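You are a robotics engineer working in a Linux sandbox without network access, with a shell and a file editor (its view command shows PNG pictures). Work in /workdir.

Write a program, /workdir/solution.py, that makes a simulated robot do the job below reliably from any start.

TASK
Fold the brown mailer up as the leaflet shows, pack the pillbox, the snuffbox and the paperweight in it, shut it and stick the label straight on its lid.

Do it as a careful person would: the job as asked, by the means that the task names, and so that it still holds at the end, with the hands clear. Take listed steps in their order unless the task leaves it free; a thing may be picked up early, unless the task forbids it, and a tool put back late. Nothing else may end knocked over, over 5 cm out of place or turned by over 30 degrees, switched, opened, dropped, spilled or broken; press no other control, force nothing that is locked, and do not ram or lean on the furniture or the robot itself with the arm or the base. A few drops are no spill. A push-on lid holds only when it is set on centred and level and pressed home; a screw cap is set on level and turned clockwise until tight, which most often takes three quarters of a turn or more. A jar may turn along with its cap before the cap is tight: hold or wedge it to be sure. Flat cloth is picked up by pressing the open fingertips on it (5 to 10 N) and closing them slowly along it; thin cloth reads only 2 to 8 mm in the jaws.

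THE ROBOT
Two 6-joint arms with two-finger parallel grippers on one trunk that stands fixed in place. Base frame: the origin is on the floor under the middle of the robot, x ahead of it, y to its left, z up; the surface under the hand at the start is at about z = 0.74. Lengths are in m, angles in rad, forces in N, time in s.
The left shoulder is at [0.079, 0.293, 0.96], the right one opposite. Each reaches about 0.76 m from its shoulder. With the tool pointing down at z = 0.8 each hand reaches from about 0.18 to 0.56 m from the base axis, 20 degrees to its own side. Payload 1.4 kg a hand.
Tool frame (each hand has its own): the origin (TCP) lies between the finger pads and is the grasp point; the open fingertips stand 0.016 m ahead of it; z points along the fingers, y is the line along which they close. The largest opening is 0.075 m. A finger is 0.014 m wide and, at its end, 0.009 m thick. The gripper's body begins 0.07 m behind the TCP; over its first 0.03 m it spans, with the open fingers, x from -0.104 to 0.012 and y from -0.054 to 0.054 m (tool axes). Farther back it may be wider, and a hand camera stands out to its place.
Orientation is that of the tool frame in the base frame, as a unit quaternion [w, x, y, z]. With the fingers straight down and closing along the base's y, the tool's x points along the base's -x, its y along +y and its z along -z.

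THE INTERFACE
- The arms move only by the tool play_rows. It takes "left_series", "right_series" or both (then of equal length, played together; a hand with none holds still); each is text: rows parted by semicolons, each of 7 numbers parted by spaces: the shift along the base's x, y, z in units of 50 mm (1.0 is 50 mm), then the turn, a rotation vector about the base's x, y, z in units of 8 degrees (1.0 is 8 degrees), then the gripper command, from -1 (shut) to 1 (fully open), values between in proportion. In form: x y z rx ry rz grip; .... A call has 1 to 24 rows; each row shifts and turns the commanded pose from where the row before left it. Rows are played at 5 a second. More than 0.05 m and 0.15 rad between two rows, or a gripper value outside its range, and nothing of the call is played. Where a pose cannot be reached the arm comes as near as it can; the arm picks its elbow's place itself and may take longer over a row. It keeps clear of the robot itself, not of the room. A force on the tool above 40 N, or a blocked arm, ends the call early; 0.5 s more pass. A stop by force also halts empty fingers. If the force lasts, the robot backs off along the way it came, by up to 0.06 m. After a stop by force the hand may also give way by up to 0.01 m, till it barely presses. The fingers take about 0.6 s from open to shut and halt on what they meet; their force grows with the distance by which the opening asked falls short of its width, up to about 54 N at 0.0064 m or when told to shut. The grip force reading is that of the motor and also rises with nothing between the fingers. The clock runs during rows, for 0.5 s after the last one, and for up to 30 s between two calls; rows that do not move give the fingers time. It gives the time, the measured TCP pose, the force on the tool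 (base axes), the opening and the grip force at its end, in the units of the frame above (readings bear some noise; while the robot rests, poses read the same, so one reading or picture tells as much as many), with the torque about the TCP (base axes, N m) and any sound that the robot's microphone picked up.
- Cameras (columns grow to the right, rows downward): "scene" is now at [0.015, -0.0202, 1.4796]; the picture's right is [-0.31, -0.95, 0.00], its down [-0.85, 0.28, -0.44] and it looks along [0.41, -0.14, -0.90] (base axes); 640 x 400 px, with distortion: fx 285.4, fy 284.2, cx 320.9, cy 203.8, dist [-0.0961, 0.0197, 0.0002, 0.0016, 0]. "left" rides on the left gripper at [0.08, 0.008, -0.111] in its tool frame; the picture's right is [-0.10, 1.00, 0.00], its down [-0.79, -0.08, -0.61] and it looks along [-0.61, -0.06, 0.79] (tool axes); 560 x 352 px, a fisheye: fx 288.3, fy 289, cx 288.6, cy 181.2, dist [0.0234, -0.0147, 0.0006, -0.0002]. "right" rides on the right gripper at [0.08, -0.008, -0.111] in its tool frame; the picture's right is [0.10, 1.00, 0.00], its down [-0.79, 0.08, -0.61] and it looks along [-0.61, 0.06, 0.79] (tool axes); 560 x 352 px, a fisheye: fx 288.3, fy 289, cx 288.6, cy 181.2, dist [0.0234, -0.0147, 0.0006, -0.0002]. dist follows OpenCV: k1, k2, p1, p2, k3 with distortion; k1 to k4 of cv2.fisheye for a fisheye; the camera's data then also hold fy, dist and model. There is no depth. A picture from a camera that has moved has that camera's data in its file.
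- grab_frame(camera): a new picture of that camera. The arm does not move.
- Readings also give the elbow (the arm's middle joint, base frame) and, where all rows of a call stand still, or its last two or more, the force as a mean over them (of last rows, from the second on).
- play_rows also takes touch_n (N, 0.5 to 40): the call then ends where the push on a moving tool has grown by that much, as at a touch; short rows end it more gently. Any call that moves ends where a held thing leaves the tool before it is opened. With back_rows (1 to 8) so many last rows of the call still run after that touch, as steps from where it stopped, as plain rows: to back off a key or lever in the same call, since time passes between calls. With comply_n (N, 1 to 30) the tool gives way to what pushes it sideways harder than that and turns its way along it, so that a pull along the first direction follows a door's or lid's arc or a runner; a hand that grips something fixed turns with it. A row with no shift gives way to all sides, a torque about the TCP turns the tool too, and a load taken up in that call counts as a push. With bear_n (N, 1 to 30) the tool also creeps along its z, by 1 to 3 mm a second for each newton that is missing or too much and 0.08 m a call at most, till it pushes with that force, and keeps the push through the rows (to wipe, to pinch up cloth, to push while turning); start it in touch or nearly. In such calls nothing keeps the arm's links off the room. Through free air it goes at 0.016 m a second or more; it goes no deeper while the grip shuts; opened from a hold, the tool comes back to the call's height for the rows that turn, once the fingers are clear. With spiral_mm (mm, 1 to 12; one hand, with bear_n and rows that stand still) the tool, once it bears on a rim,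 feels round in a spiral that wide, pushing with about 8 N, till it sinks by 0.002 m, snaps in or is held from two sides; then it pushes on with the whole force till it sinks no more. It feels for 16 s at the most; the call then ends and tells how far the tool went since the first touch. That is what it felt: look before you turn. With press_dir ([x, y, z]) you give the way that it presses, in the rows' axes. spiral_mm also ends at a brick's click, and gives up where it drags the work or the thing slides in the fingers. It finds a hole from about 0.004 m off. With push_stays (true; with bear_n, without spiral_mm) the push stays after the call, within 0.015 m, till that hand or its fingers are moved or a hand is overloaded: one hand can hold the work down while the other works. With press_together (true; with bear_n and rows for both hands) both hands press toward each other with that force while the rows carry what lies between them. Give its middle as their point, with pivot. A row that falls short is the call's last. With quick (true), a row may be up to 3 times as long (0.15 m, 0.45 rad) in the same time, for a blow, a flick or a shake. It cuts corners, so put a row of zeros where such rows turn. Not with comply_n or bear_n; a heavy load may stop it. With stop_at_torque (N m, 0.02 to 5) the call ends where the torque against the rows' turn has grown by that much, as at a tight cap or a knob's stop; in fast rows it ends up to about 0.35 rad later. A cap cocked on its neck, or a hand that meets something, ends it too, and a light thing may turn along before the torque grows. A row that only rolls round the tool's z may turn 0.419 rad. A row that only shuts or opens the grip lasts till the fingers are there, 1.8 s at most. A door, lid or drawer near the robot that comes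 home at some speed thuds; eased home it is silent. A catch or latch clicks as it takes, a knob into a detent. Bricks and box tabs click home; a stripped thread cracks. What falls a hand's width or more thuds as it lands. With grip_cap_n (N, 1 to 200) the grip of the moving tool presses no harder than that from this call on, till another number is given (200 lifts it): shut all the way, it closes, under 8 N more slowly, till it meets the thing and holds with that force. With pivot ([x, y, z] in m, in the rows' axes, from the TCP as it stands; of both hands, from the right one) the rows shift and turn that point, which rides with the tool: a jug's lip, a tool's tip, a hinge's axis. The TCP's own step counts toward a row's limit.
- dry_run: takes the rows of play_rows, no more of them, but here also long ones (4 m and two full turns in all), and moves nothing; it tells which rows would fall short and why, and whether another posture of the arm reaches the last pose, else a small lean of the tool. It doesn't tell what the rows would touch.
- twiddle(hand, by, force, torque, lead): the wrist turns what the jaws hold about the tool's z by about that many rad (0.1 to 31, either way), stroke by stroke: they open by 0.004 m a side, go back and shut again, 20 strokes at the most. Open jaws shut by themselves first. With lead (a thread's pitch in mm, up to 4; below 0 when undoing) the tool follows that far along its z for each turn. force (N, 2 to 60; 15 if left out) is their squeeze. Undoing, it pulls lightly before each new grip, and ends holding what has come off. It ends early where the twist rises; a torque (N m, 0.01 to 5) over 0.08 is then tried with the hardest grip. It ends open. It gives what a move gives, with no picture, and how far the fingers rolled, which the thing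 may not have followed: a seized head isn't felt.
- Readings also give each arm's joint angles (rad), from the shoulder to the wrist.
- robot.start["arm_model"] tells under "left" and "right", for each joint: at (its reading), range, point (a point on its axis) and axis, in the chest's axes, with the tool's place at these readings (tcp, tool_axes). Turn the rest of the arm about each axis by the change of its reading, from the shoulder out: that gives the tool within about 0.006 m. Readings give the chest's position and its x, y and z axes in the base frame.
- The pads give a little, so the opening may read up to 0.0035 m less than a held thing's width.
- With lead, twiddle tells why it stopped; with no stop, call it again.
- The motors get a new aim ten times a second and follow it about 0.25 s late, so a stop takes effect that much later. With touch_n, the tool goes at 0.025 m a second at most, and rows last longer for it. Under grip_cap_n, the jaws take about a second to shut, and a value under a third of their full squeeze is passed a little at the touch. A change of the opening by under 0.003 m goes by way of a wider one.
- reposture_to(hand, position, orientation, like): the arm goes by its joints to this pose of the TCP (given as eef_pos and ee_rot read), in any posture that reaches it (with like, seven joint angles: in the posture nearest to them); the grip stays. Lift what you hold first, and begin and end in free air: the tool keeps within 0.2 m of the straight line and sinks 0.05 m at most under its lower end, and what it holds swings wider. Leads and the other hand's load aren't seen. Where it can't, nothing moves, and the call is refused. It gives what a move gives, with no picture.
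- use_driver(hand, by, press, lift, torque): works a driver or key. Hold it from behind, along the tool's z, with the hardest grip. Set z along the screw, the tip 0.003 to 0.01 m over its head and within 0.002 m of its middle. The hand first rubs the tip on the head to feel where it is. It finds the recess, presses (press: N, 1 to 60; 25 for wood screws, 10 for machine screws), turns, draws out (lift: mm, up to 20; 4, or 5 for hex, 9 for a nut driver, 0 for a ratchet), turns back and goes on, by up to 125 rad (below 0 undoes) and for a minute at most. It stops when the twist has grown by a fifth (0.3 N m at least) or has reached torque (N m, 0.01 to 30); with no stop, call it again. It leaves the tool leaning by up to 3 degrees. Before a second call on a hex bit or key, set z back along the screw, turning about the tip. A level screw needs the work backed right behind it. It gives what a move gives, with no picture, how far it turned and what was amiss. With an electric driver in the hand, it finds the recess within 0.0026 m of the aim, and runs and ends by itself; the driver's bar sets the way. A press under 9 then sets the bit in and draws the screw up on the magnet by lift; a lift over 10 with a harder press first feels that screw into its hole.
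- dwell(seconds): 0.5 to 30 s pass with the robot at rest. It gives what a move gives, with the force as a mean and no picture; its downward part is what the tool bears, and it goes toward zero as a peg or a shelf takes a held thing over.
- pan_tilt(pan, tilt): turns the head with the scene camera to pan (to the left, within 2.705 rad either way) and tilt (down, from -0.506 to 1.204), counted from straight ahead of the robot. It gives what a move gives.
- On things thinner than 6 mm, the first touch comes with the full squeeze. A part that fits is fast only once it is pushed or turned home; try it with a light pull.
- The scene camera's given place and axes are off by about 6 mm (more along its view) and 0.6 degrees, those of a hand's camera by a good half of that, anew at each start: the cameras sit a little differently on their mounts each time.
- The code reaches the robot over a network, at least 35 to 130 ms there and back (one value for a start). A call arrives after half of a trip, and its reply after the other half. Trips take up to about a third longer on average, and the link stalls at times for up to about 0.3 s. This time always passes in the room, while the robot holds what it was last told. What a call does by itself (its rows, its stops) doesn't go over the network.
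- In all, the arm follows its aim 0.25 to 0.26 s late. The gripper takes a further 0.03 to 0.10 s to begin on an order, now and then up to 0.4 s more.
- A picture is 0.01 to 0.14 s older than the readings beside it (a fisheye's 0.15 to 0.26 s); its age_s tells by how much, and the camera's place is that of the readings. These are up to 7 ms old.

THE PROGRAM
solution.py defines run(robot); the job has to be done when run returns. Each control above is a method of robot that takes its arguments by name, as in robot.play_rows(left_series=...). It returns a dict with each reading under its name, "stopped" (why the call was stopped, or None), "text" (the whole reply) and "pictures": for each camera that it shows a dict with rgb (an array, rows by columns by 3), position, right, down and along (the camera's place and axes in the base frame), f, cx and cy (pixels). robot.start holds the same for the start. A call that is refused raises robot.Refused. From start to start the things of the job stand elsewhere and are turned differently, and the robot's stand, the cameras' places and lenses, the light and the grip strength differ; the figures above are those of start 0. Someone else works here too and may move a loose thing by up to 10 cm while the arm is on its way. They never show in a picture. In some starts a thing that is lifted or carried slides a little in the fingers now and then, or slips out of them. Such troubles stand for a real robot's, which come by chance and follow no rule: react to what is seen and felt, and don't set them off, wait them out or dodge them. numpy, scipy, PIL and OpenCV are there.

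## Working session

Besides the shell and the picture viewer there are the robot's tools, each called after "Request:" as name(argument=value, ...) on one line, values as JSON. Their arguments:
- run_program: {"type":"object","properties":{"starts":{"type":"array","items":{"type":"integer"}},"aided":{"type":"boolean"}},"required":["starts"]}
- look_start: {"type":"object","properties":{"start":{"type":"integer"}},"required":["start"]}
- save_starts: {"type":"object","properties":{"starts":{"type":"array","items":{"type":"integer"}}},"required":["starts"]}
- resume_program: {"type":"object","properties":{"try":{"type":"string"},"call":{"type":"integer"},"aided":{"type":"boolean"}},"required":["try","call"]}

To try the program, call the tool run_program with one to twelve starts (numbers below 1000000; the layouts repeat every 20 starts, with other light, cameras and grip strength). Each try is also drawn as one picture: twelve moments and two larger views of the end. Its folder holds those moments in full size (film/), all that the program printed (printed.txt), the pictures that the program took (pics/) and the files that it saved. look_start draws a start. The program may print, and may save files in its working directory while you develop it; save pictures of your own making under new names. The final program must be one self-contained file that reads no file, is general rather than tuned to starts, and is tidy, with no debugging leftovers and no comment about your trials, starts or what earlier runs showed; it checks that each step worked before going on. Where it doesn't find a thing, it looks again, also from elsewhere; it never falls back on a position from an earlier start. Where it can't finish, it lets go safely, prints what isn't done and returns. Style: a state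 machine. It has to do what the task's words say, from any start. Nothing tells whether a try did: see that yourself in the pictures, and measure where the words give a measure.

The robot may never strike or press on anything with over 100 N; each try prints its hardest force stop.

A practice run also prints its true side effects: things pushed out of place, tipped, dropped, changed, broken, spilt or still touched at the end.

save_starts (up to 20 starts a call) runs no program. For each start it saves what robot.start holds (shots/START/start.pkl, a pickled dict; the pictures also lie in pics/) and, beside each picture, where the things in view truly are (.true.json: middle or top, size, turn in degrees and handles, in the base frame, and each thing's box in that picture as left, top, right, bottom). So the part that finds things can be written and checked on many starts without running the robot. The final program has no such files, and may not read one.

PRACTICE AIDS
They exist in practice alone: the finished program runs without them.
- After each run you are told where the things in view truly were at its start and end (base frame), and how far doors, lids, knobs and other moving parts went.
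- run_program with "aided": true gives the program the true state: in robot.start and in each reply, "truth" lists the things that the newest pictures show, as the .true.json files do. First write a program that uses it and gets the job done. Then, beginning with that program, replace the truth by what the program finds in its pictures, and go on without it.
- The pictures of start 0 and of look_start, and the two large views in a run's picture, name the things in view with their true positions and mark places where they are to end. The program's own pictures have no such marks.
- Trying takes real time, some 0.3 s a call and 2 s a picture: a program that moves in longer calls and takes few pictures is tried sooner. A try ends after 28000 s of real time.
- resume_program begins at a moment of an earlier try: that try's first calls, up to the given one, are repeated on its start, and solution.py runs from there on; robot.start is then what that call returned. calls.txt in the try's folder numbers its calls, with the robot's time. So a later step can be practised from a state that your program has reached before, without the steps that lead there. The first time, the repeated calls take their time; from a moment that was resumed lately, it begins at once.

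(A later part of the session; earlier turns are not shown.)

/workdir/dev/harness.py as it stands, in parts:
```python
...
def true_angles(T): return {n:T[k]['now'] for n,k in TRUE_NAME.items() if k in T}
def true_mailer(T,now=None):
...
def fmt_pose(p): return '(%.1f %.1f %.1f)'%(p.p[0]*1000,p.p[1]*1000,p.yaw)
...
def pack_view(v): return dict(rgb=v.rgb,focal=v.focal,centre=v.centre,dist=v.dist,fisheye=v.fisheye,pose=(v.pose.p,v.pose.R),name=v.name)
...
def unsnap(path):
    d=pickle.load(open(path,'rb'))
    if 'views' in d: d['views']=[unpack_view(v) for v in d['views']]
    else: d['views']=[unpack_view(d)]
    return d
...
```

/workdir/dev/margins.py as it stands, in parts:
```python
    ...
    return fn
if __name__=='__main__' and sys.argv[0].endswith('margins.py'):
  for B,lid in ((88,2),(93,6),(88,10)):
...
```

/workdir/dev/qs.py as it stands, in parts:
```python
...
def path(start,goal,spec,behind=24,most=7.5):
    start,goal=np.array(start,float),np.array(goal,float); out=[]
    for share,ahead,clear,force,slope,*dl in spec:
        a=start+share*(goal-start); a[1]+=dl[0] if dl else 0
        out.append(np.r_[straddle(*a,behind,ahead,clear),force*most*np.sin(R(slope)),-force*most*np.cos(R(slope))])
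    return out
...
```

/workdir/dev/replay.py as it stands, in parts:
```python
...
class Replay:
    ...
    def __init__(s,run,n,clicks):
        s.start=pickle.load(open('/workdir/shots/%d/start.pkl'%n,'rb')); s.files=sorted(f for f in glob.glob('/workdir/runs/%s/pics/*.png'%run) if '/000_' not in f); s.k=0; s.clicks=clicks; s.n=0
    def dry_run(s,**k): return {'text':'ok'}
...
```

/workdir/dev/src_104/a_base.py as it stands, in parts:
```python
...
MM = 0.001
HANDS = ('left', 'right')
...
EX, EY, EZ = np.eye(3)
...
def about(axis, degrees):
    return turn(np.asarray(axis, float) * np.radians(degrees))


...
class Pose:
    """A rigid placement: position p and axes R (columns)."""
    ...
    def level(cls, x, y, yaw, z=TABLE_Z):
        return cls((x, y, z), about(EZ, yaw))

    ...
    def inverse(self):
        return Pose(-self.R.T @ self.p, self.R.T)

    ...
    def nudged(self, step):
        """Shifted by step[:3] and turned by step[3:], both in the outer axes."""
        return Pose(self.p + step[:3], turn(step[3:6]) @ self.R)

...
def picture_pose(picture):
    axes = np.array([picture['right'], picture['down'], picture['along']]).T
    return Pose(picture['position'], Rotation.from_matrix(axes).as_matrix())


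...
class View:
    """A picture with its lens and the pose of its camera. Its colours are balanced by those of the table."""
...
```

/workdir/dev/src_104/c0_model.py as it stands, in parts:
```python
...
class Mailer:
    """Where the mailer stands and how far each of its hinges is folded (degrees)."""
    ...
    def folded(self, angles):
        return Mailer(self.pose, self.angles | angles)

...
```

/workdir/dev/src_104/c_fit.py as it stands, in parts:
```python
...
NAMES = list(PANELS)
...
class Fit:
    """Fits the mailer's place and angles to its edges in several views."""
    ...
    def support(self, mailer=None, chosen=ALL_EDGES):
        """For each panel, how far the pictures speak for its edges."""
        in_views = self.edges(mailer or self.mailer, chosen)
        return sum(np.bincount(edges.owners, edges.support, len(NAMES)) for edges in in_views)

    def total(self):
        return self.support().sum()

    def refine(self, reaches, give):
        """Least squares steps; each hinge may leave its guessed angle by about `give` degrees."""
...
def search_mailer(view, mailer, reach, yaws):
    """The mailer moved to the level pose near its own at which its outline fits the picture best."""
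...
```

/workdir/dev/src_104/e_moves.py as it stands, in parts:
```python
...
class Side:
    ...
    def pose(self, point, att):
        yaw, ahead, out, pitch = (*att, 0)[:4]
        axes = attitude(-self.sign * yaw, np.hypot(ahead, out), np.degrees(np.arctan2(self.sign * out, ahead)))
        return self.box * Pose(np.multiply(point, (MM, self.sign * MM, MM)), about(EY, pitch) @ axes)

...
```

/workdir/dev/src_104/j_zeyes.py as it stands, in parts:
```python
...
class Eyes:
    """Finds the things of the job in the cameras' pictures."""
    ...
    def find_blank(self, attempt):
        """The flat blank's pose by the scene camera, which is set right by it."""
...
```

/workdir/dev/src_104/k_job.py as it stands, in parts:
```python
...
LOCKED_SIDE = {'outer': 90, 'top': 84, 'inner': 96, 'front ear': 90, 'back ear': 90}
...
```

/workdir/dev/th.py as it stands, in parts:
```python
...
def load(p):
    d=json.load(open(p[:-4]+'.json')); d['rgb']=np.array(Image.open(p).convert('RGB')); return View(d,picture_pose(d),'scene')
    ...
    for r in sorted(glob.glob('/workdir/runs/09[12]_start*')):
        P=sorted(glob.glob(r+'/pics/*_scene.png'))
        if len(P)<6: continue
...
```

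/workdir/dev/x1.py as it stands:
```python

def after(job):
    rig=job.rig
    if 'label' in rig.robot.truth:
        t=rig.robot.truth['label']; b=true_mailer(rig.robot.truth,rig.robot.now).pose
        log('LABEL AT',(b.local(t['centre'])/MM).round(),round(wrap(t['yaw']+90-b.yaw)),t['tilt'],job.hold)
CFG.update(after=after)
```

```bash
cd /workdir; cat src/c_fit.py; ls runs/*/snap_*_glance.pkl | wc -l; nproc; cat dev/build.py; cat dev/sub.py
```

```text
# ------------------------------------------------- the mailer in pictures

NAMES = list(PANELS)
CORNERS = np.array([panel.outline[np.minimum(np.arange(8), len(panel.outline) - 1)] for panel in PANELS.values()])
HINGES = np.array([(panel.hinge, panel.axis) for panel in PANELS.values()])
FOLD_RANGE = {'front': (-4, 130), 'back': (-4, 160), 'lid': (-25, 96), 'tuck': (-54, 130), 'ear': (-50, 110),
              'wing': (-50, 98), 'outer': (0, 96), 'inner': (-100, 130)}
AJAR = [(lid, tuck) for lid in range(28, 61, 8) for tuck in (0, 60)]
WELL_SEEN = 120
CAMERA_DOUBT = np.repeat([0.001, 0.003], 3)


def carried_by(name):
    """This panel and all that hang on it."""
    return [name] + [other for child, panel in PANELS.items() if panel.parent == name for other in carried_by(child)]


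def edge_samples():
    """Points along all edges in the flat blank: each one's panel, and its place, tangent, outward way and normal."""
    owners, samples = [], []
    for k, panel in enumerate(PANELS.values()):
        for a, b in zip(panel.outline, np.roll(panel.outline, -1, axis=0)):
            count, outward = round(np.linalg.norm(b - a) / 0.007), unit(np.cross(b - a, EZ))
            outward *= np.sign(outward @ (a - panel.outline.mean(axis=0)))
            owners += [k] * count
            samples += [(a + (b - a) * (n + 0.5) / count, unit(b - a), outward, EZ) for n in range(count)]
    return np.array(owners), np.array(samples)


CARRIES = np.array([[other in carried_by(name) for other in NAMES] for name in NAMES])
EDGE_OWNERS, EDGE_SAMPLES = edge_samples()
ALL_EDGES = CARRIES[0, EDGE_OWNERS]
MOVED_EDGES = {
    name: carried[EDGE_OWNERS] & (np.linalg.norm(np.cross(EDGE_SAMPLES[:, 0] - panel.hinge, panel.axis), axis=1) > MM)
    for carried, (name, panel) in zip(CARRIES, PANELS.items())}

Edges = namedtuple('Edges', 'owners points across scale miss fit support')


class Shape:
    """A mailer's panels where they stand."""

    def __init__(self, mailer):
        poses = mailer.panel_poses().values()
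        self.axes, self.origins = np.array([pose.R.T for pose in poses]), np.array([pose.p for pose in poses])
        self.corners = CORNERS @ self.axes + self.origins[:, None]

    def points(self):
        """Points along all panels' edges, and some between these."""
        edges = (EDGE_SAMPLES[:, :1] @ self.axes[EDGE_OWNERS])[:, 0] + self.origins[EDGE_OWNERS]
        return np.vstack([edges, (edges + self.corners[EDGE_OWNERS, :4].mean(axis=1))[::3] / 2])

    def depths(self, eye, rays):
        """How far each ray from the eye goes before it meets a panel."""
        spokes, normals = self.corners - eye, self.axes[:, 2]
        sides = (rays @ np.cross(spokes, np.roll(spokes, -1, axis=1)).reshape(-1, 3).T).reshape(len(rays), -1, 8)
        depths = dot(spokes[:, 0], normals) / (rays @ normals.T + 1e-12)
        return np.where((sides.min(axis=2) * sides.max(axis=2) >= -1e-14) & (depths > 0), depths, np.inf).min(axis=1)

    def edges(self, view, camera, chosen, reach):
        """The chosen edge points that a view should show, and how they match what lies within `reach` pixels."""
        owners = EDGE_OWNERS[chosen]
        points, tangents, outward, normals = (EDGE_SAMPLES[chosen] @ self.axes[owners]).transpose(1, 0, 2)
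        points = points + self.origins[owners]
        distance = np.linalg.norm(points - camera.p, axis=1)
        across = np.cross(tangents, points - camera.p)
        length = np.linalg.norm(across, axis=1) / distance
        across = unit(across * np.sign(dot(across, outward) + 1e-12)[:, None])
        points += CARD / 2 * MM * normals * np.sign(dot(normals, across))[:, None]
        beyond = self.depths(camera.p, unit(points + 1.5 * MM * across - camera.p)) - distance
        seen = (beyond > 5 * MM) & (dot(across, outward) > 0.1)
        pixels, shifted = view.project(np.stack([points[seen], points[seen] + MM * across[seen]]), camera)
        scale = np.linalg.norm(shifted - pixels, axis=1)
        outline, length = np.isinf(beyond[seen]), length[seen]
        miss, fit, support = match_edges(view, pixels, (shifted - pixels) / scale[:, None], outline, reach)
        return Edges(owners[seen], points[seen], across[seen], scale / MM, miss, fit * length, support * length)


def match_edges(view, pixels, normals, outline, reach):
    """For each edge point: the best match's offset, how clear it is, and how far the picture speaks for an edge."""
    if not len(pixels):
        return np.zeros((3, 0))
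    offsets = np.arange(-reach - 2, reach + 2.1, 0.5)
    spots = (pixels[:, None] + offsets[:, None] * normals[:, None]).astype(np.float32)
    profiles = cv2.remap(view.layers, spots, None, cv2.INTER_LINEAR, borderValue=(0, 0, 0, 1))
    tint, shade, kind, hidden = profiles.transpose(2, 0, 1)
    step = np.hypot((tint[:, 2:-6] - tint[:, 6:-2]) / 0.06, (shade[:, 2:-6] - shade[:, 6:-2]) / 0.2)
    inside, outside, clear = kind[:, :-8], kind[:, 8:], 1 - np.maximum(hidden[:, :-8], hidden[:, 8:])
    likely = np.where(outline[:, None], 1 - 0.6 * outside.clip(0), 1 + outside.clip(None, 0))
    fit = step / (step + 0.6) * inside.clip(0) * likely * clear * (1 - 0.4 * (offsets[4:-4] / reach) ** 2)
    best, middle = fit.argmax(axis=1), len(offsets) // 2
    against = 0.3 - 0.5 * kind[:, 0].clip(None, 0) + 0.2 * outline * kind[:, -1].clip(0)
    in_sight = 1 - hidden[:, middle - 4:middle + 5].max(axis=1)
    return offsets[4:-4][best], fit.max(axis=1), fit.max(axis=1) - against * in_sight


class Fit:
    """Fits the mailer's place and angles to its edges in several views."""

    def __init__(self, views, mailer, expected=None):
        self.views, self.mailer, self.guess, self.expected = views, mailer, dict(mailer.angles), expected
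        self.slips = np.zeros((len(views), 6))

    def edges(self, mailer, chosen=ALL_EDGES, reach=2):
        shape = Shape(mailer)
        return [shape.edges(view, view.pose.nudged(slip), chosen, reach) for view, slip in zip(self.views, self.slips)]

    def support(self, mailer=None, chosen=ALL_EDGES):
        """For each panel, how far the pictures speak for its edges."""
        in_views = self.edges(mailer or self.mailer, chosen)
        return sum(np.bincount(edges.owners, edges.support, len(NAMES)) for edges in in_views)

    def total(self):
        return self.support().sum()

    def refine(self, reaches, give):
        """Least squares steps; each hinge may leave its guessed angle by about `give` degrees."""
        doubt = np.r_[0.05, 0.05, 0.3, np.radians(give[1:]), np.tile(CAMERA_DOUBT, len(self.views))]
        for reach in reaches:
            mailer, shape, rows, misses = self.mailer, Shape(self.mailer), [], []
            hinges, axes = (HINGES @ shape.axes).transpose(1, 0, 2)
            hinges = hinges + shape.origins
            for k, (view, edges) in enumerate(zip(self.views, self.edges(mailer, reach=reach))):
                moments = np.cross(edges.points, edges.across)
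                folds = (moments @ axes.T + edges.across @ np.cross(hinges, axes).T) * CARRIES.T[edges.owners]
                slips = np.zeros((len(moments), len(self.views), 6))
                slips[:, k] = -np.c_[edges.across, moments - np.cross(view.pose.p, edges.across)]
                turns = moments[:, 2] - np.cross(mailer.pose.p, edges.across)[:, 2]
                slopes = np.c_[edges.across[:, :2], turns, folds[:, 1:], slips.reshape(len(slips), self.slips.size)]
                rows.append(slopes * edges.scale[:, None])
                misses.append((edges.miss, (edges.fit - 0.15).clip(0)))
            J, (miss, weight) = np.vstack(rows), np.hstack(misses)
            strayed = np.radians([mailer[name] - self.guess[name] for name in NAMES[1:]])
            offset, step = np.r_[0, 0, 0, strayed, self.slips.ravel()], np.zeros(len(doubt))
            for width in (reach, reach / 2, reach / 4):
                robust = J.T * (weight / (1 + ((miss - J @ step) / width) ** 2) / (1 + reach / 2))
                step = np.linalg.solve(robust @ J + np.diag(doubt ** -2), robust @ miss - offset / doubt ** 2)
            angles = {name: mailer[name] + turned for name, turned in zip(NAMES[1:], np.degrees(step[3:]))}
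            self.mailer = Mailer(mailer.pose.nudged(np.r_[step[:2], 0, 0, 0, step[2]]), angles)
            self.slips += step[-self.slips.size:].reshape(-1, 6)

    def scan(self, name, loose):
        """Try all angles of one hinge. Of the panels that it carries, those on loose hinges can't speak against one."""
        dangling = [child for child in carried_by(name)[1:] if child in loose]
        unsure = np.isin(NAMES, [other for child in dangling for other in carried_by(child)])

        def score(angle):
            support = self.support(self.mailer.folded({name: angle}), MOVED_EDGES[name])
            return support[~unsure | (support > 0)].sum() - min(0.08 * abs(angle - self.expected[name]), 4)

        stride = 3.0 if 'lid' in carried_by(name) else 6.0
        best = max([self.mailer[name], *np.arange(*FOLD_RANGE[name.split()[-1]], stride)], key=score)
        best = max(best + stride * np.array([0, -0.33, 0.33]), key=score)
        self.mailer, self.guess[name] = self.mailer.folded({name: best}), best

    def settle(self, loose, fixed, give):
        """Scan the loose hinges and those that the pictures speak against, till none of them moves."""
        for _ in range(3):
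            old = self.mailer
            loose = (loose | {name for name, support in zip(NAMES, self.support()) if support < -4}) - set(fixed)
            for name in NAMES:
                if name in loose and FOLD_RANGE.get(name.split()[-1]):
                    self.scan(name, loose)
            self.refine((4, 3, 2), give)
            moved = [name for name in NAMES if abs(self.mailer[name] - old[name]) > 8]
            if not moved:
                break
            loose = {other for name in moved for other in carried_by(name) + [PANELS[name].parent]}


def search_mailer(view, mailer, reach, yaws):
    """The mailer moved to the level pose near its own at which its outline fits the picture best."""
    around, eye = mailer.pose.p, view.pose.p

    def paint(canvas, to_cells, yaw):
        rays = Shape(mailer.placed(Pose.level(*around[:2], yaw))).corners - eye
        for corners in to_cells((eye - around + rays * (TABLE_Z - eye[2]) / rays[..., 2:])[..., :2]):
            cv2.fillConvexPoly(canvas, corners, 1, shift=3)

    return mailer.placed(search_shape(view, view.layers[..., 2], around, reach, mailer.pose.yaw + yaws, 0.36, paint))


def lid_gape(views, box):
    """By how many degrees a nearly shut lid stands open: the hands' views show a dark gap along its near edges."""
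    gapes, shifts, along, across = np.meshgrid(np.arange(-3, 24), np.arange(-3, 3.1, 0.5), np.arange(15, 96, 4),
                                               (-1.3, 1.3), indexing='ij')
    u, z = WALL_U - along * cosd(gapes), LID_HEIGHT + CARD / 2 + along * sind(gapes)
    points, contrast = np.stack([u, WING_V + shifts + across, z], axis=-1) * MM, 0
    for view in views:
        shade = view.sample(view.layers[..., 1], view.project(box.apply(points * (1, SIDE[view.name], 1))))
        contrast += np.tanh(2 * (shade[..., 0] - shade[..., 1])).mean(axis=2).max(axis=1)
    return gapes[contrast.argmax(), 0, 0, 0]


def fit_mailer(views, before, expected, fixed):
    """The mailer as the views show it, and how well they do; the first view is from above.

    `expected` gives likely angles of the hinges that were worked on since it was seen before,
    `fixed` those of the hinges that can't have moved.
    """
    give = np.array([0.3 if name in fixed else 12 if name in expected else 3 for name in NAMES])
    guess = before.folded(expected | fixed)
    starts = [guess]
    for mailer in (guess, before.folded(fixed))[:1 + bool(expected)]:
        for reach, yaws in ((0.13, np.arange(-40, 41, 5)), (0.02, np.arange(-4, 5, 2))):
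            mailer = search_mailer(views[0], mailer, reach, yaws)
        starts.append(mailer)
    fits, settled = [Fit(views, start, guess.angles) for start in starts], []
    for fit in fits:
        fit.refine((12, 8, 5, 3), give)
    for fit in sorted(fits, key=Fit.total, reverse=True) + [Fit(views, guess, guess.angles)]:
        fit.settle(set(expected), fixed, give)
        settled.append(fit)
        if fit.total() > WELL_SEEN:
            break
    best = max(settled, key=Fit.total)
    if expected.get('tuck'):
        # A bent tuck is seen edge-on, so it is easily misjudged.
        likely = Fit(views, best.mailer.folded(expected))
        likely.refine((5, 3, 3, 2), give)
        best = likely if likely.total() > best.total() - 12 else best
    if expected.get('tuck') and is_shut(best.mailer, NEARLY_SHUT):
        # The rim of an open box looks much like the edges of a shut lid.
        ajar = [Fit(views, best.mailer.folded({'lid': lid, 'tuck': tuck})) for lid, tuck in AJAR]
        for fit in ajar:
            fit.refine((8, 5, 3, 2), give)
        best = max([best, *ajar], key=Fit.total)
    return best.mailer, best.total()
216
2
import sys,glob
parts=sorted(glob.glob('/workdir/src/*.py'))+sys.argv[1:]
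open('/workdir/solution.py','w').write(''.join(open(p).read() for p in parts))
compile(open('/workdir/solution.py').read(),'solution.py','exec')
def sub(path,*pairs):
    s=open('/workdir/'+path).read()
    for a,b in pairs:
        assert a in s,(path,a)
        s=s.replace(a,b)
    open('/workdir/'+path,'w').write(s)
```

```bash
cd /workdir; python3 dev/build.py dev/harness.py dev/x1.py && cp solution.py /tmp/dbg.py && cp dev/solution_104.py solution.py; cat > /tmp/gl_list.py <<'E'
import sys,glob; sys.path.insert(0,'/tmp')
from dbg import *
for f in sorted(glob.glob('runs/*/snap_*_glance.pkl')):
    try: d=pickle.load(open(f,'rb'))
    except Exception as e: print(f,e); continue
    t=true_angles(d['truth']); e=d['expected']
    flag=abs(t.get('tuck',0)-e['tuck'])>18 or abs(t.get('lid',0)-e['lid'])>10
    if flag: print(f[5:],'true',round(t['lid']),round(t['tuck']),'tuck flap' in d['now'],'exp',round(e['lid']),round(e['tuck']))
E
python3 /tmp/gl_list.py; ls runs/*/snap_*_glance.pkl | cut -c6-8 | uniq -c | tr '\n' ' '
```

```text
092_start109/snap_0462_glance.pkl true 48 93 True exp 50 136
092_start109/snap_0465_glance.pkl true 53 93 True exp 56 136
092_start109/snap_0468_glance.pkl true 53 92 True exp 57 136
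092_start109/snap_0471_glance.pkl true 53 92 True exp 59 136
092_start109/snap_0476_glance.pkl true 49 98 True exp 49 136
092_start109/snap_0488_glance.pkl true 82 55 True exp 78 146
092_start109/snap_0502_glance.pkl true 84 64 True exp 85 132
092_start109/snap_0516_glance.pkl true 86 46 True exp 70 124
092_start109/snap_0530_glance.pkl true 85 60 True exp 82 123
092_start109/snap_0544_glance.pkl true 85 59 True exp 80 124
092_start97/snap_0450_glance.pkl true 38 143 True exp 52 135
092_start97/snap_0453_glance.pkl true 51 141 True exp 62 135
092_start97/snap_0456_glance.pkl true 54 136 True exp 67 135
093_start122/snap_0454_glance.pkl true 21 141 True exp 33 131
093_start122/snap_0457_glance.pkl true 40 141 True exp 54 131
093_start122/snap_0463_glance.pkl true 48 141 True exp 69 131
093_start123/snap_0468_glance.pkl true 14 139 True exp 35 135
093_start123/snap_0471_glance.pkl true 41 138 True exp 56 135
093_start123/snap_0474_glance.pkl true 47 139 True exp 71 135
093_start128/snap_0443_glance.pkl true 13 138 True exp 43 133
093_start128/snap_0449_glance.pkl true 46 105 True exp 64 133
093_start133/snap_0453_glance.pkl true 67 102 True exp 66 129
runs/094_start122/snap_0459_glance.pkl Ran out of input
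runs/094_start123/snap_0451_glance.pkl Ran out of input
runs/094_start124/snap_0443_glance.pkl Ran out of input
runs/094_start126/snap_0433_glance.pkl Ran out of input
runs/094_start127/snap_0476_glance.pkl Ran out of input
runs/094_start128/snap_0472_glance.pkl Ran out of input
runs/094_start129/snap_0456_glance.pkl Ran out of input
runs/094_start130/snap_0499_glance.pkl Ran out of input
runs/094_start134/snap_0462_glance.pkl Ran out of input
runs/094_start135/snap_0481_glance.pkl Ran out of input
runs/094_start136/snap_0438_glance.pkl Ran out of input
095_start145/snap_0587_glance.pkl true 70 105 True exp 69 128
101_start186/snap_0480_glance.pkl true 66 112 True exp 67 130
101_start190/snap_0500_glance.pkl true 65 0 True exp 65 133
101_start190/snap_0504_glance.pkl true 65 0 True exp 65 133
101_start190/snap_0521_glance.pkl true 71 -43 True exp 69 133
101_start190/snap_0525_glance.pkl true 71 -43 True exp 69 133
102_start190/snap_0484_glance.pkl true 64 49 True exp 61 133
102_start190/snap_0489_glance.pkl true 85 61 True exp 85 133
102_start214/snap_0437_glance.pkl true 37 47 True exp 39 133
102_start214/snap_0459_glance.pkl true 62 48 True exp 60 133
102_start214/snap_0464_glance.pkl true 85 62 True exp 85 133
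102_start214/snap_0506_glance.pkl true 64 47 True exp 61 133
102_start214/snap_0511_glance.pkl true 85 56 True exp 85 133
102_start214/snap_0553_glance.pkl true 64 47 True exp 62 133
102_start214/snap_0558_glance.pkl true 86 55 True exp 86 133
102_start214/snap_0615_glance.pkl true 65 49 True exp 61 133
102_start214/snap_0620_glance.pkl true 85 58 True exp 86 133
103_start232/snap_0554_glance.pkl true 76 100 True exp 72 133
103_start232/snap_0558_glance.pkl true 76 100 True exp 72 133
     31 092      45 093      11 094      24 095      24 096      24 101      31 102      26 103 
```

```bash
cd /workdir; cat > /tmp/gl_eval.py <<'E'
import sys,glob; sys.path.insert(0,'/tmp')
from dbg import *
from multiprocessing import Pool
def one(f):
    try: d=unsnap(f)
    except Exception as e: return None
    t=true_angles(d['truth']); e=d['expected']; fixed=d['fixed']; views=d['views']
    m=Mailer(*d['before']); tm=true_mailer(d['truth'],d['now'])
    give=lambda angles:[0.3 if name in fixed else 8 if name in angles else 2 for name in NAMES]
    fits=[]
    for slid in (0,-12,12):
        fits.append(Fit(views,Mailer(m.pose*Pose(slid*MM*EX),m.angles|e|fixed))); fits[-1].refine((8,5,3,3),give(e))
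    fit=max(fits,key=Fit.total)
    alts=[]
    for tuck in (45,65,85):
        a=Fit(views,fit.mailer.folded({'tuck':tuck})); a.refine((8,5,3,3),give(e)); alts.append(a)
    a=max(alts,key=Fit.total)
    return (t['tuck'],'%s true %3d %3d exp %3d %3d | fit %3d %3d q%3d | alt %3d %3d dq %4d | tuck sup %4d %4d'%(f[5:-11],t['lid'],t['tuck'],e['lid'],e['tuck'],fit.mailer['lid'],fit.mailer['tuck'],fit.total(),a.mailer['lid'],a.mailer['tuck'],a.total()-fit.total(),fit.support()[NAMES.index('tuck')],a.support()[NAMES.index('tuck')]))
if __name__=='__main__':
    fs=sorted(glob.glob('runs/092_start109/snap_*_glance.pkl')+glob.glob('runs/093_start12[238]/snap_*_glance.pkl')+glob.glob('runs/10*/snap_*_glance.pkl'))
    with Pool(2) as p: R=[r for r in p.map(one,fs) if r]
    for _,s in sorted(R): print(s)
E
time OMP_NUM_THREADS=1 python3 /tmp/gl_eval.py
```

```text
101_start190/snap_0521 true  70 -42 exp  68 133 | fit  71 133 q173 | alt  71  87 dq  -21 | tuck sup    0   10
101_start190/snap_0525 true  70 -42 exp  68 133 | fit  71 133 q173 | alt  71  85 dq  -20 | tuck sup    0   10
101_start190/snap_0500 true  65   0 exp  64 133 | fit  65 135 q155 | alt  65  79 dq    2 | tuck sup    0   10
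101_start190/snap_0504 true  65   0 exp  65 133 | fit  69 111 q160 | alt  66  79 dq   -3 | tuck sup    6   10
092_start109/snap_0516 true  86  46 exp  69 124 | fit  72 121 q 37 | alt  72  45 dq    9 | tuck sup   -4   -6
102_start214/snap_0553 true  64  46 exp  62 133 | fit  71 113 q139 | alt  64  46 dq   28 | tuck sup    8   28
102_start214/snap_0506 true  64  46 exp  60 133 | fit  68 115 q132 | alt  63  45 dq   37 | tuck sup    8   28
102_start214/snap_0437 true  36  47 exp  39 133 | fit  39 120 q176 | alt  39  43 dq    5 | tuck sup   22   27
102_start214/snap_0459 true  61  48 exp  60 133 | fit  66 121 q 87 | alt  66  79 dq   92 | tuck sup    9   23
102_start214/snap_0615 true  65  49 exp  60 133 | fit  67 116 q151 | alt  65  47 dq   14 | tuck sup    7   28
102_start190/snap_0484 true  64  49 exp  61 133 | fit  68 111 q129 | alt  63  57 dq   35 | tuck sup    9   27
092_start109/snap_0488 true  82  54 exp  78 145 | fit 102 145 q 94 | alt  96  51 dq   25 | tuck sup    2   15
102_start214/snap_0558 true  85  55 exp  85 133 | fit  84 133 q150 | alt  83  57 dq   20 | tuck sup    9   16
102_start214/snap_0511 true  85  56 exp  84 133 | fit  84 133 q153 | alt  83  58 dq   16 | tuck sup    8   15
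102_start214/snap_0620 true  85  58 exp  85 133 | fit  84 133 q144 | alt  84  60 dq   20 | tuck sup    7   17
092_start109/snap_0544 true  85  59 exp  79 124 | fit  97 124 q 75 | alt  94  61 dq    9 | tuck sup    2   10
092_start109/snap_0530 true  85  60 exp  82 123 | fit  93 124 q 80 | alt  89  54 dq   13 | tuck sup    0   12
102_start190/snap_0489 true  84  60 exp  84 133 | fit  84 133 q147 | alt  83  62 dq   24 | tuck sup    6   18
102_start214/snap_0464 true  84  62 exp  84 133 | fit  85 133 q148 | alt  83  63 dq   17 | tuck sup    7   17
092_start109/snap_0502 true  84  64 exp  84 132 | fit  88 131 q 87 | alt  89  71 dq    9 | tuck sup    5    7
092_start109/snap_0471 true  53  92 exp  59 135 | fit  53 139 q168 | alt  52  93 dq   10 | tuck sup    2   20
092_start109/snap_0468 true  53  92 exp  57 135 | fit  53 142 q170 | alt  52  93 dq    6 | tuck sup    3   20
092_start109/snap_0465 true  52  92 exp  55 135 | fit  52 145 q170 | alt  52  93 dq    5 | tuck sup    3   21
092_start109/snap_0462 true  47  93 exp  49 135 | fit  52 107 q169 | alt  50  85 dq   -6 | tuck sup   16   15
092_start109/snap_0476 true  49  97 exp  48 135 | fit  53 112 q130 | alt  52  89 dq   31 | tuck sup   16   13
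103_start232/snap_0554 true  75 100 exp  71 133 | fit  92 133 q165 | alt  95  81 dq   -4 | tuck sup   11   11
103_start232/snap_0558 true  75 100 exp  71 133 | fit  92 133 q165 | alt  97  79 dq   -4 | tuck sup   11   11
093_start128/snap_0449 true  46 104 exp  64 132 | fit  60 135 q 41 | alt  63 102 dq  114 | tuck sup    3    8
101_start1007/snap_0486 true  66 111 exp  68 128 | fit  66 113 q202 | alt  67  81 dq  -31 | tuck sup   14    9
101_start186/snap_0480 true  66 111 exp  67 130 | fit  66 113 q211 | alt  67  80 dq  -29 | tuck sup   14    9
101_start1007/snap_0478 true  61 117 exp  63 128 | fit  61 118 q184 | alt  61  78 dq  -39 | tuck sup   19    6
101_start186/snap_0472 true  58 119 exp  59 130 | fit  58 120 q198 | alt  58  99 dq  -33 | tuck sup   22   14
093_start123/snap_0501 true  58 120 exp  57 133 | fit  58 122 q208 | alt  58  97 dq  -25 | tuck sup   23   20
101_start1019/snap_0463 true  66 120 exp  68 129 | fit  66 121 q198 | alt  67  82 dq  -30 | tuck sup   12    9
093_start123/snap_0497 true  59 120 exp  56 133 | fit  58 125 q208 | alt  59  97 dq  -26 | tuck sup   19   20
093_start123/snap_0505 true  60 120 exp  59 133 | fit  60 123 q213 | alt  60  96 dq  -35 | tuck sup   21   15
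093_start123/snap_0509 true  61 120 exp  60 133 | fit  60 122 q216 | alt  61 100 dq  -33 | tuck sup   22   17
093_start123/snap_0513 true  61 120 exp  60 133 | fit  60 122 q214 | alt  60  91 dq  -41 | tuck sup   22    8
103_start169/snap_0525 true  66 121 exp  67 132 | fit  66 132 q198 | alt  67  82 dq  -26 | tuck sup    7    8
101_start194/snap_0454 true  68 122 exp  70 130 | fit  69 132 q178 | alt  69  81 dq  -11 | tuck sup    1    9
102_start196/snap_0458 true  67 122 exp  68 133 | fit  67 134 q178 | alt  68  83 dq  -18 | tuck sup    0    8
102_start129/snap_0468 true  66 123 exp  68 133 | fit  67 124 q193 | alt  67  80 dq  -31 | tuck sup   11    7
102_start196/snap_0453 true  62 123 exp  62 133 | fit  62 126 q172 | alt  62  74 dq  -35 | tuck sup   16    6
101_start185/snap_0468 true  66 124 exp  67 132 | fit  67 131 q198 | alt  67  81 dq  -26 | tuck sup    7    8
102_start197/snap_0480 true  67 124 exp  68 133 | fit  67 134 q175 | alt  68  81 dq  -17 | tuck sup    1    9
103_start194/snap_0465 true  66 124 exp  69 133 | fit  67 134 q193 | alt  68  81 dq  -18 | tuck sup    1   10
103_start214/snap_0514 true  67 124 exp  69 132 | fit  68 133 q192 | alt  68  82 dq  -17 | tuck sup    1   10
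102_start206/snap_0434 true  67 124 exp  70 132 | fit  67 133 q180 | alt  68  83 dq  -17 | tuck sup    1    9
101_start194/snap_0449 true  61 124 exp  62 130 | fit  63 136 q177 | alt  63  78 dq  -35 | tuck sup   16    7
102_start172/snap_0472 true  62 124 exp  63 133 | fit  63 125 q181 | alt  63  81 dq  -36 | tuck sup   16    7
101_start1019/snap_0455 true  58 124 exp  60 129 | fit  58 125 q189 | alt  58  98 dq  -32 | tuck sup   21   14
101_start197/snap_0456 true  67 124 exp  68 133 | fit  67 134 q178 | alt  68  82 dq  -19 | tuck sup    0    8
102_start149/snap_0486 true  66 124 exp  67 133 | fit  66 134 q182 | alt  67  81 dq  -23 | tuck sup    3    7
101_start182/snap_0464 true  67 125 exp  67 133 | fit  67 132 q193 | alt  67  82 dq  -21 | tuck sup    5    8
102_start141/snap_0464 true  67 125 exp  67 131 | fit  67 131 q181 | alt  67  85 dq  -25 | tuck sup    7    7
101_start196/snap_0450 true  67 125 exp  69 133 | fit  68 133 q179 | alt  68  82 dq  -18 | tuck sup    1    8
103_start221/snap_0456 true  66 126 exp  68 133 | fit  67 130 q195 | alt  68  81 dq  -26 | tuck sup    8    7
103_start149/snap_0473 true  67 126 exp  68 132 | fit  68 134 q184 | alt  68  82 dq  -20 | tuck sup    1    8
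101_start198/snap_0454 true  67 127 exp  68 133 | fit  68 134 q183 | alt  68  82 dq  -19 | tuck sup    1    8
101_start189/snap_0466 true  67 128 exp  69 133 | fit  67 133 q171 | alt  67  83 dq  -16 | tuck sup    1    7
103_start214/snap_0506 true  55 128 exp  58 132 | fit  56 129 q187 | alt  56  94 dq  -29 | tuck sup   21   15
102_start206/snap_0426 true  56 128 exp  58 132 | fit  56 129 q185 | alt  56  94 dq  -33 | tuck sup   23   14
103_start189/snap_0463 true  67 128 exp  70 133 | fit  68 133 q173 | alt  68  83 dq  -16 | tuck sup    1    7
093_start128/snap_0472 true  52 129 exp  53 133 | fit  53 130 q198 | alt  52  86 dq  -18 | tuck sup   25   21
093_start128/snap_0476 true  56 129 exp  55 133 | fit  55 131 q206 | alt  55  91 dq  -23 | tuck sup   24   20
093_start128/snap_0484 true  56 129 exp  56 133 | fit  56 130 q209 | alt  56  92 dq  -25 | tuck sup   25   20
093_start128/snap_0488 true  56 129 exp  55 133 | fit  56 130 q210 | alt  56  92 dq  -26 | tuck sup   26   20
093_start128/snap_0480 true  56 129 exp  56 133 | fit  56 131 q208 | alt  56  93 dq  -23 | tuck sup   24   20
103_start169/snap_0517 true  52 129 exp  54 132 | fit  53 130 q198 | alt  53  89 dq  -34 | tuck sup   26   15
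093_start128/snap_0469 true  32 130 exp  33 133 | fit  32 131 q223 | alt  32  63 dq  -23 | tuck sup   35   15
103_start149/snap_0468 true  55 130 exp  57 132 | fit  56 130 q196 | alt  57  95 dq  -37 | tuck sup   25   16
103_start194/snap_0457 true  52 130 exp  55 133 | fit  53 130 q198 | alt  53  91 dq  -31 | tuck sup   25   16
102_start172/snap_0477 true  69 130 exp  71 133 | fit  70 133 q180 | alt  70  84 dq  -19 | tuck sup    0    8
101_start185/snap_0460 true  56 130 exp  57 132 | fit  56 130 q190 | alt  57  96 dq  -33 | tuck sup   21   15
102_start141/snap_0456 true  56 130 exp  57 131 | fit  56 131 q175 | alt  57  98 dq  -30 | tuck sup   19   12
102_start129/snap_0460 true  49 131 exp  51 133 | fit  49 131 q192 | alt  49  44 dq  -30 | tuck sup   24   14
101_start197/snap_0448 true  55 131 exp  56 133 | fit  55 131 q182 | alt  55  93 dq  -33 | tuck sup   23   14
093_start122/snap_0488 true  34 131 exp  34 132 | fit  34 132 q213 | alt  34  55 dq  -24 | tuck sup   31   10
093_start122/snap_0491 true  54 131 exp  54 132 | fit  54 132 q196 | alt  54  87 dq  -23 | tuck sup   22   18
093_start122/snap_0495 true  57 131 exp  57 132 | fit  58 131 q210 | alt  58  39 dq  -31 | tuck sup   22   19
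102_start149/snap_0478 true  43 131 exp  44 133 | fit  42 131 q187 | alt  43  93 dq  -17 | tuck sup   22   10
093_start122/snap_0499 true  59 131 exp  58 132 | fit  59 132 q214 | alt  59  62 dq  -31 | tuck sup   20   16
101_start182/snap_0456 true  55 131 exp  55 133 | fit  55 132 q195 | alt  55  93 dq  -36 | tuck sup   26   16
101_start196/snap_0442 true  56 131 exp  58 133 | fit  56 132 q184 | alt  57  97 dq  -32 | tuck sup   24   15
102_start197/snap_0472 true  53 131 exp  55 133 | fit  53 131 q184 | alt  53  89 dq  -33 | tuck sup   24   14
093_start122/snap_0503 true  59 131 exp  58 132 | fit  59 131 q214 | alt  59  63 dq  -32 | tuck sup   21   16
093_start122/snap_0507 true  58 132 exp  57 132 | fit  58 132 q216 | alt  58  62 dq  -32 | tuck sup   22   17
103_start221/snap_0448 true  52 132 exp  54 133 | fit  53 132 q205 | alt  52  89 dq  -35 | tuck sup   25   14
103_start181/snap_0454 true  65 133 exp  67 133 | fit  65 133 q199 | alt  66  81 dq  -33 | tuck sup   12    6
103_start196/snap_0443 true  64 133 exp  66 133 | fit  64 133 q193 | alt  65  81 dq  -32 | tuck sup   12    6
103_start129/snap_0455 true  63 133 exp  65 133 | fit  64 133 q193 | alt  64  78 dq  -35 | tuck sup   15    5
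103_start181/snap_0449 true  52 133 exp  54 133 | fit  52 133 q206 | alt  52  88 dq  -33 | tuck sup   25   14
101_start189/snap_0461 true  48 133 exp  51 133 | fit  48 134 q175 | alt  48  48 dq  -31 | tuck sup   23   12
103_start232/snap_0458 true  63 133 exp  65 133 | fit  64 134 q194 | alt  64  72 dq  -34 | tuck sup   14    5
103_start189/snap_0458 true  50 134 exp  53 133 | fit  50 134 q187 | alt  50  85 dq  -34 | tuck sup   25   14
103_start196/snap_0438 true  49 134 exp  51 133 | fit  49 134 q196 | alt  49  83 dq  -32 | tuck sup   23   13
103_start232/snap_0453 true  49 134 exp  51 133 | fit  49 134 q203 | alt  49  82 dq  -33 | tuck sup   24   12
101_start198/snap_0446 true  53 135 exp  55 133 | fit  53 135 q193 | alt  53  90 dq  -34 | tuck sup   25   14
103_start129/snap_0450 true  49 135 exp  52 133 | fit  50 135 q195 | alt  50  44 dq  -33 | tuck sup   25   13
103_start206/snap_0430 true  62 136 exp  65 133 | fit  62 136 q191 | alt  62  74 dq  -33 | tuck sup   14    6
103_start206/snap_0425 true  48 136 exp  51 133 | fit  48 136 q206 | alt  48  46 dq  -36 | tuck sup   27   12
102_start169/snap_0465 true  37 137 exp  39 133 | fit  40 136 q187 | alt  40  63 dq  -17 | tuck sup   25   13
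102_start172/snap_0447 true  52 137 exp  58 131 | fit  53 137 q194 | alt  52  87 dq  -31 | tuck sup   21   13
102_start169/snap_0471 true  60 137 exp  62 133 | fit  61 137 q195 | alt  60  67 dq  -36 | tuck sup   17    5
102_start189/snap_0448 true  36 137 exp  41 133 | fit  39 136 q180 | alt  38  67 dq  -14 | tuck sup   23   14
103_start172/snap_0459 true  37 137 exp  42 133 | fit  40 136 q193 | alt  40  64 dq  -20 | tuck sup   25    9
093_start128/snap_0443 true  13 137 exp  42 132 | fit  49 133 q 72 | alt  59  93 dq   63 | tuck sup   11   12
093_start123/snap_0471 true  41 138 exp  55 134 | fit  51 128 q-58 | alt  45  94 dq   89 | tuck sup   18   13
103_start172/snap_0472 true  63 138 exp  69 133 | fit  64 136 q183 | alt  65  78 dq  -22 | tuck sup    4    8
102_start189/snap_0455 true  62 138 exp  68 133 | fit  63 137 q171 | alt  61  74 dq  -22 | tuck sup    6    7
093_start123/snap_0468 true  14 138 exp  35 134 | fit  41 145 q158 | alt  43  83 dq   -5 | tuck sup    1   -6
093_start123/snap_0474 true  47 138 exp  70 134 | fit  50 133 q  0 | alt  55  86 dq   62 | tuck sup    5    8
102_start172/snap_0441 true  38 139 exp  41 131 | fit  39 138 q164 | alt  38  68 dq  -12 | tuck sup   20    9
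093_start122/snap_0463 true  47 140 exp  68 130 | fit  53 131 q 12 | alt  56  95 dq  129 | tuck sup    9   10
093_start122/snap_0454 true  21 140 exp  33 130 | fit  25 133 q213 | alt  24  62 dq  -10 | tuck sup   24   16
093_start122/snap_0457 true  39 140 exp  53 130 | fit  44 139 q 97 | alt  40  45 dq   69 | tuck sup   19    9
real	0m31.074s
user	0m58.329s
sys	0m1.406s
```

```bash
cd /workdir; grep -n "def picture_pose" -A8 src/*.py; grep -n "class View" -A25 src/*.py; cat runs/105_start1042/pics/487_left.json; ls runs/105_start1042/pics | head -12; cat > /tmp/pseudo.py <<'E'
import sys,glob,json; sys.path.insert(0,'/tmp')
import dbg
from dbg import *
from PIL import Image
from multiprocessing import Pool
def pic(f):
    d=json.load(open(f[:-3]+'json')); d['rgb']=np.array(Image.open(f).convert('RGB')); return d
def scene_error(d):
    f=sorted(glob.glob(d+'/pics/*_scene.png'))[1]; p=pic(f)
    class R: pass
    r=R(); r.robot=R(); r.robot.pan_tilt=lambda **k:None; r.scene_error=Pose()
    r.look=lambda c:View(p,picture_pose(p)*r.scene_error,'scene')
    assert Eyes(r).find_blank(1) is not None
    return r.scene_error
FIXED={f'{h} {n}':a for h in HANDS for n,a in LOCKED_SIDE.items()}|{f'{h} wing':88 for h in HANDS}
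def one(job):
    d,glances=job; fs=sorted(glob.glob(d+'/pics/*.png')); E=scene_error(d); out=[]
    idx=lambda n:next(i for i,f in enumerate(fs) if os.path.basename(f).startswith('%03d_'%n))
    i=idx(glances[0]); s,l=pic(fs[i-4]),pic(fs[i-3]); assert 'scene' in fs[i-4] and 'left' in fs[i-3],fs[i-4:i]
    sv=View(s,picture_pose(s)*E,'scene')
    m=Mailer(Pose.level(0.392,0,0),FIXED|dict(front=89,back=84,lid=0,tuck=46))
    m=search_mailer(sv,m,0.04,np.arange(-8,9,2)); give=[0.3 if n in FIXED else 3 for n in NAMES]
    f=Fit([sv],m); f.refine((8,5,3,2),give); m=f.mailer
    lv=View(l,picture_pose(l),'left'); g=picture_pose(l); best=None
    for a in np.arange(-7,7.1,0.7):
        for b in np.arange(-7,7.1,0.7):
            lv.pose=g*Pose((0,0,0),about(EX,a)@about(EY,b)); t=Fit([lv],m).total()
            if best is None or t>best[0]: best=(t,lv.pose)
    lv.pose=best[1]; old=dbg.CAMERA_DOUBT; dbg.CAMERA_DOUBT=np.repeat([0.004,0.03],3)
    f=Fit([lv],m); f.refine((8,5,3,2,2),[0.3]*len(NAMES)); dbg.CAMERA_DOUBT=old
    L=g.inverse()*(m.pose*f.mailer.pose.inverse()*lv.pose.nudged(f.slips[0]))
    out.append('%s before %s B%d lid%d tuck%d qleft %d'%(d[5:],fmt_pose(m.pose),m['back'],m['lid'],m['tuck'],f.total()))
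    for n in glances:
        i=idx(n); s,l=pic(fs[i-1]),pic(fs[i]); views=[View(s,picture_pose(s)*E,'scene'),View(l,picture_pose(l)*L,'left')]
        give=[0.3 if n in FIXED else 8 if n in('lid','tuck','back') else 2 for n in NAMES]; fits=[]
        for slid in (0,-12,12):
            for lid in range(10,75,10):
                for tuck in (60,90,110,133):
                    fits.append(Fit(views,Mailer(m.pose*Pose(slid*MM*EX),m.angles|dict(back=91,lid=lid,tuck=tuck)))); fits[-1].refine((8,5,3),give)
        f=max(fits,key=Fit.total); f.refine((3,2),give)
        out.append('    %d: %s B%d lid %d tuck %d q%d'%(n,fmt_pose(f.mailer.pose),f.mailer['back'],f.mailer['lid'],f.mailer['tuck'],f.total()))
        pickle.dump(dict(views=[pack_view(v) for v in views],before=(m.pose,m.angles),fit=(f.mailer.pose,f.mailer.angles)),open('/tmp/ps_%s_%d.pkl'%(d[-4:],n),'wb'))
    return '\n'.join(out)
if __name__=='__main__':
    J=[('runs/105_start1042',[487,511]),('runs/105_start1037',[494,504]),('runs/105_start1038',[507]),('runs/105_start1040',[490]),('runs/104_start1020',[499]),('runs/104_start1022',[499]),('runs/105_start1035',[510]),('runs/105_start1032',[510]),('runs/104_start1023',[506]),('runs/104_start1024',[503])]
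    with Pool(2) as p:
        for r in p.imap(one,J): print(r,flush=True)
E
time OMP_NUM_THREADS=1 python3 /tmp/pseudo.py
```

```text
src/a_base.py:258:def picture_pose(picture):
src/a_base.py-259-    axes = np.array([picture['right'], picture['down'], picture['along']]).T
src/a_base.py-260-    return Pose(picture['position'], Rotation.from_matrix(axes).as_matrix())
src/a_base.py-261-
src/a_base.py-262-
src/a_base.py-263-TABLE_COLOUR = np.float32([62, 92, 92])
src/a_base.py-264-
src/a_base.py-265-
src/a_base.py-266-class View:
src/a_base.py:266:class View:
src/a_base.py-267-    """A picture with its lens and the pose of its camera. Its colours are balanced by those of the table."""
src/a_base.py-268-
src/a_base.py-269-    def __init__(self, picture, pose, name):
src/a_base.py-270-        self.rgb = np.asarray(picture['rgb'])
src/a_base.py-271-        self.height, self.width = self.rgb.shape[:2]
src/a_base.py-272-        self.focal = np.array([picture['f'], picture.get('fy', picture['f'])], float)
src/a_base.py-273-        self.centre = np.array([picture['cx'], picture['cy']], float) - 0.5
src/a_base.py-274-        self.dist = np.array(picture.get('dist', np.zeros(5)), float)
src/a_base.py-275-        self.fisheye = picture.get('model') == 'fisheye'
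src/a_base.py-276-        self.pose, self.name = pose, name
src/a_base.py-277-        smooth = gaussian_filter(self.rgb.astype(np.float32), (0.5, 0.5, 0))
src/a_base.py-278-        sparse = smooth[::4, ::4].reshape(-1, 3)
src/a_base.py-279-        green = sparse[sparse[:, 1] > 1.15 * sparse[:, 0] + 3]
src/a_base.py-280-        if len(green) > 300:
src/a_base.py-281-            smooth *= TABLE_COLOUR / np.median(green, axis=0)
src/a_base.py-282-        self.light = smooth.sum(axis=2) + 12
src/a_base.py-283-        self.warmth = smooth[..., 0] - smooth[..., 1]
src/a_base.py-284-        self.red = self.warmth / self.light
src/a_base.py-285-        self.yellow = (smooth[..., 1] - smooth[..., 2]) / self.light
src/a_base.py-286-        self.card = (self.red > 0.025) & (self.red < 0.17) & (self.yellow > 0.03) & (self.yellow < 0.2)
src/a_base.py-287-        self.table = (self.red < -0.05) & (self.yellow < 0.13)
src/a_base.py-288-        tint = self.red + self.yellow
src/a_base.py-289-        plain = (np.abs(self.red) < 0.035) & (tint < 0.06)
src/a_base.py-290-        robot = cv2.dilate(cv2.erode(np.uint8(plain & (self.light < 330)), np.ones((4, 4))), np.ones((7, 7)))
src/a_base.py-291-        kind = (self.card & (tint > 0.085)) * 1.0 - (self.table | plain & (self.light > 400))
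{"position": [0.2394, 0.2377, 1.0553], "right": [0.4889, 0.821, -0.2946], "down": [0.5838, -0.057, 0.8099], "along": [0.6482, -0.568, -0.5072], "f": 288.3, "cx": 288.6, "cy": 181.2, "fy": 289.0, "dist": [0.0234, -0.0147, 0.0006, -0.0002], "model": "fisheye", "age_s": 0.169}000_left.json
000_left.png
000_right.json
000_right.png
000_scene.json
000_scene.png
003_scene.json
003_scene.png
007_left.json
007_left.png
010_left.json
010_left.png
105_start1042 before (404.8 -0.7 2.1) B84 lid0 tuck46 qleft 96
    487: (391.3 -3.3 0.3) B89 lid 37 tuck 111 q185
    511: (379.2 -7.5 -0.9) B90 lid 66 tuck 70 q174
105_start1037 before (394.6 2.5 -0.3) B84 lid0 tuck46 qleft 106
    494: (381.8 -1.3 -6.1) B91 lid 34 tuck 135 q184
    504: (366.2 -2.7 -10.3) B90 lid 49 tuck 85 q179
105_start1038 before (396.8 0.5 0.1) B84 lid0 tuck46 qleft 91
    507: (394.6 -0.2 -0.9) B91 lid 37 tuck 131 q187
105_start1040 before (398.5 -2.9 -0.4) B84 lid0 tuck46 qleft 100
    490: (392.1 -4.1 -4.0) B90 lid 40 tuck 132 q185
104_start1020 before (395.9 -1.8 1.0) B85 lid1 tuck46 qleft 106
    499: (390.6 -4.2 -1.9) B89 lid 40 tuck 131 q178
104_start1022 before (405.6 -3.1 -0.4) B84 lid0 tuck46 qleft 104
    499: (403.9 -3.0 -1.0) B90 lid 43 tuck 130 q193
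105_start1035 before (396.6 -4.4 0.9) B85 lid0 tuck46 qleft 101
    510: (390.2 -7.2 -1.0) B90 lid 42 tuck 133 q188
105_start1032 before (389.4 2.1 0.5) B85 lid0 tuck44 qleft 93
    510: (385.6 2.2 -0.3) B90 lid 55 tuck 127 q196
104_start1023 before (396.5 -1.4 -0.0) B85 lid1 tuck47 qleft 90
    506: (390.1 -2.6 -1.6) B90 lid 39 tuck 133 q197
104_start1024 before (399.0 -2.2 1.6) B85 lid0 tuck46 qleft 97
    503: (391.2 -3.3 -0.3) B89 lid 39 tuck 132 q198
real	1m3.062s
user	1m56.408s
sys	0m0.596s
```

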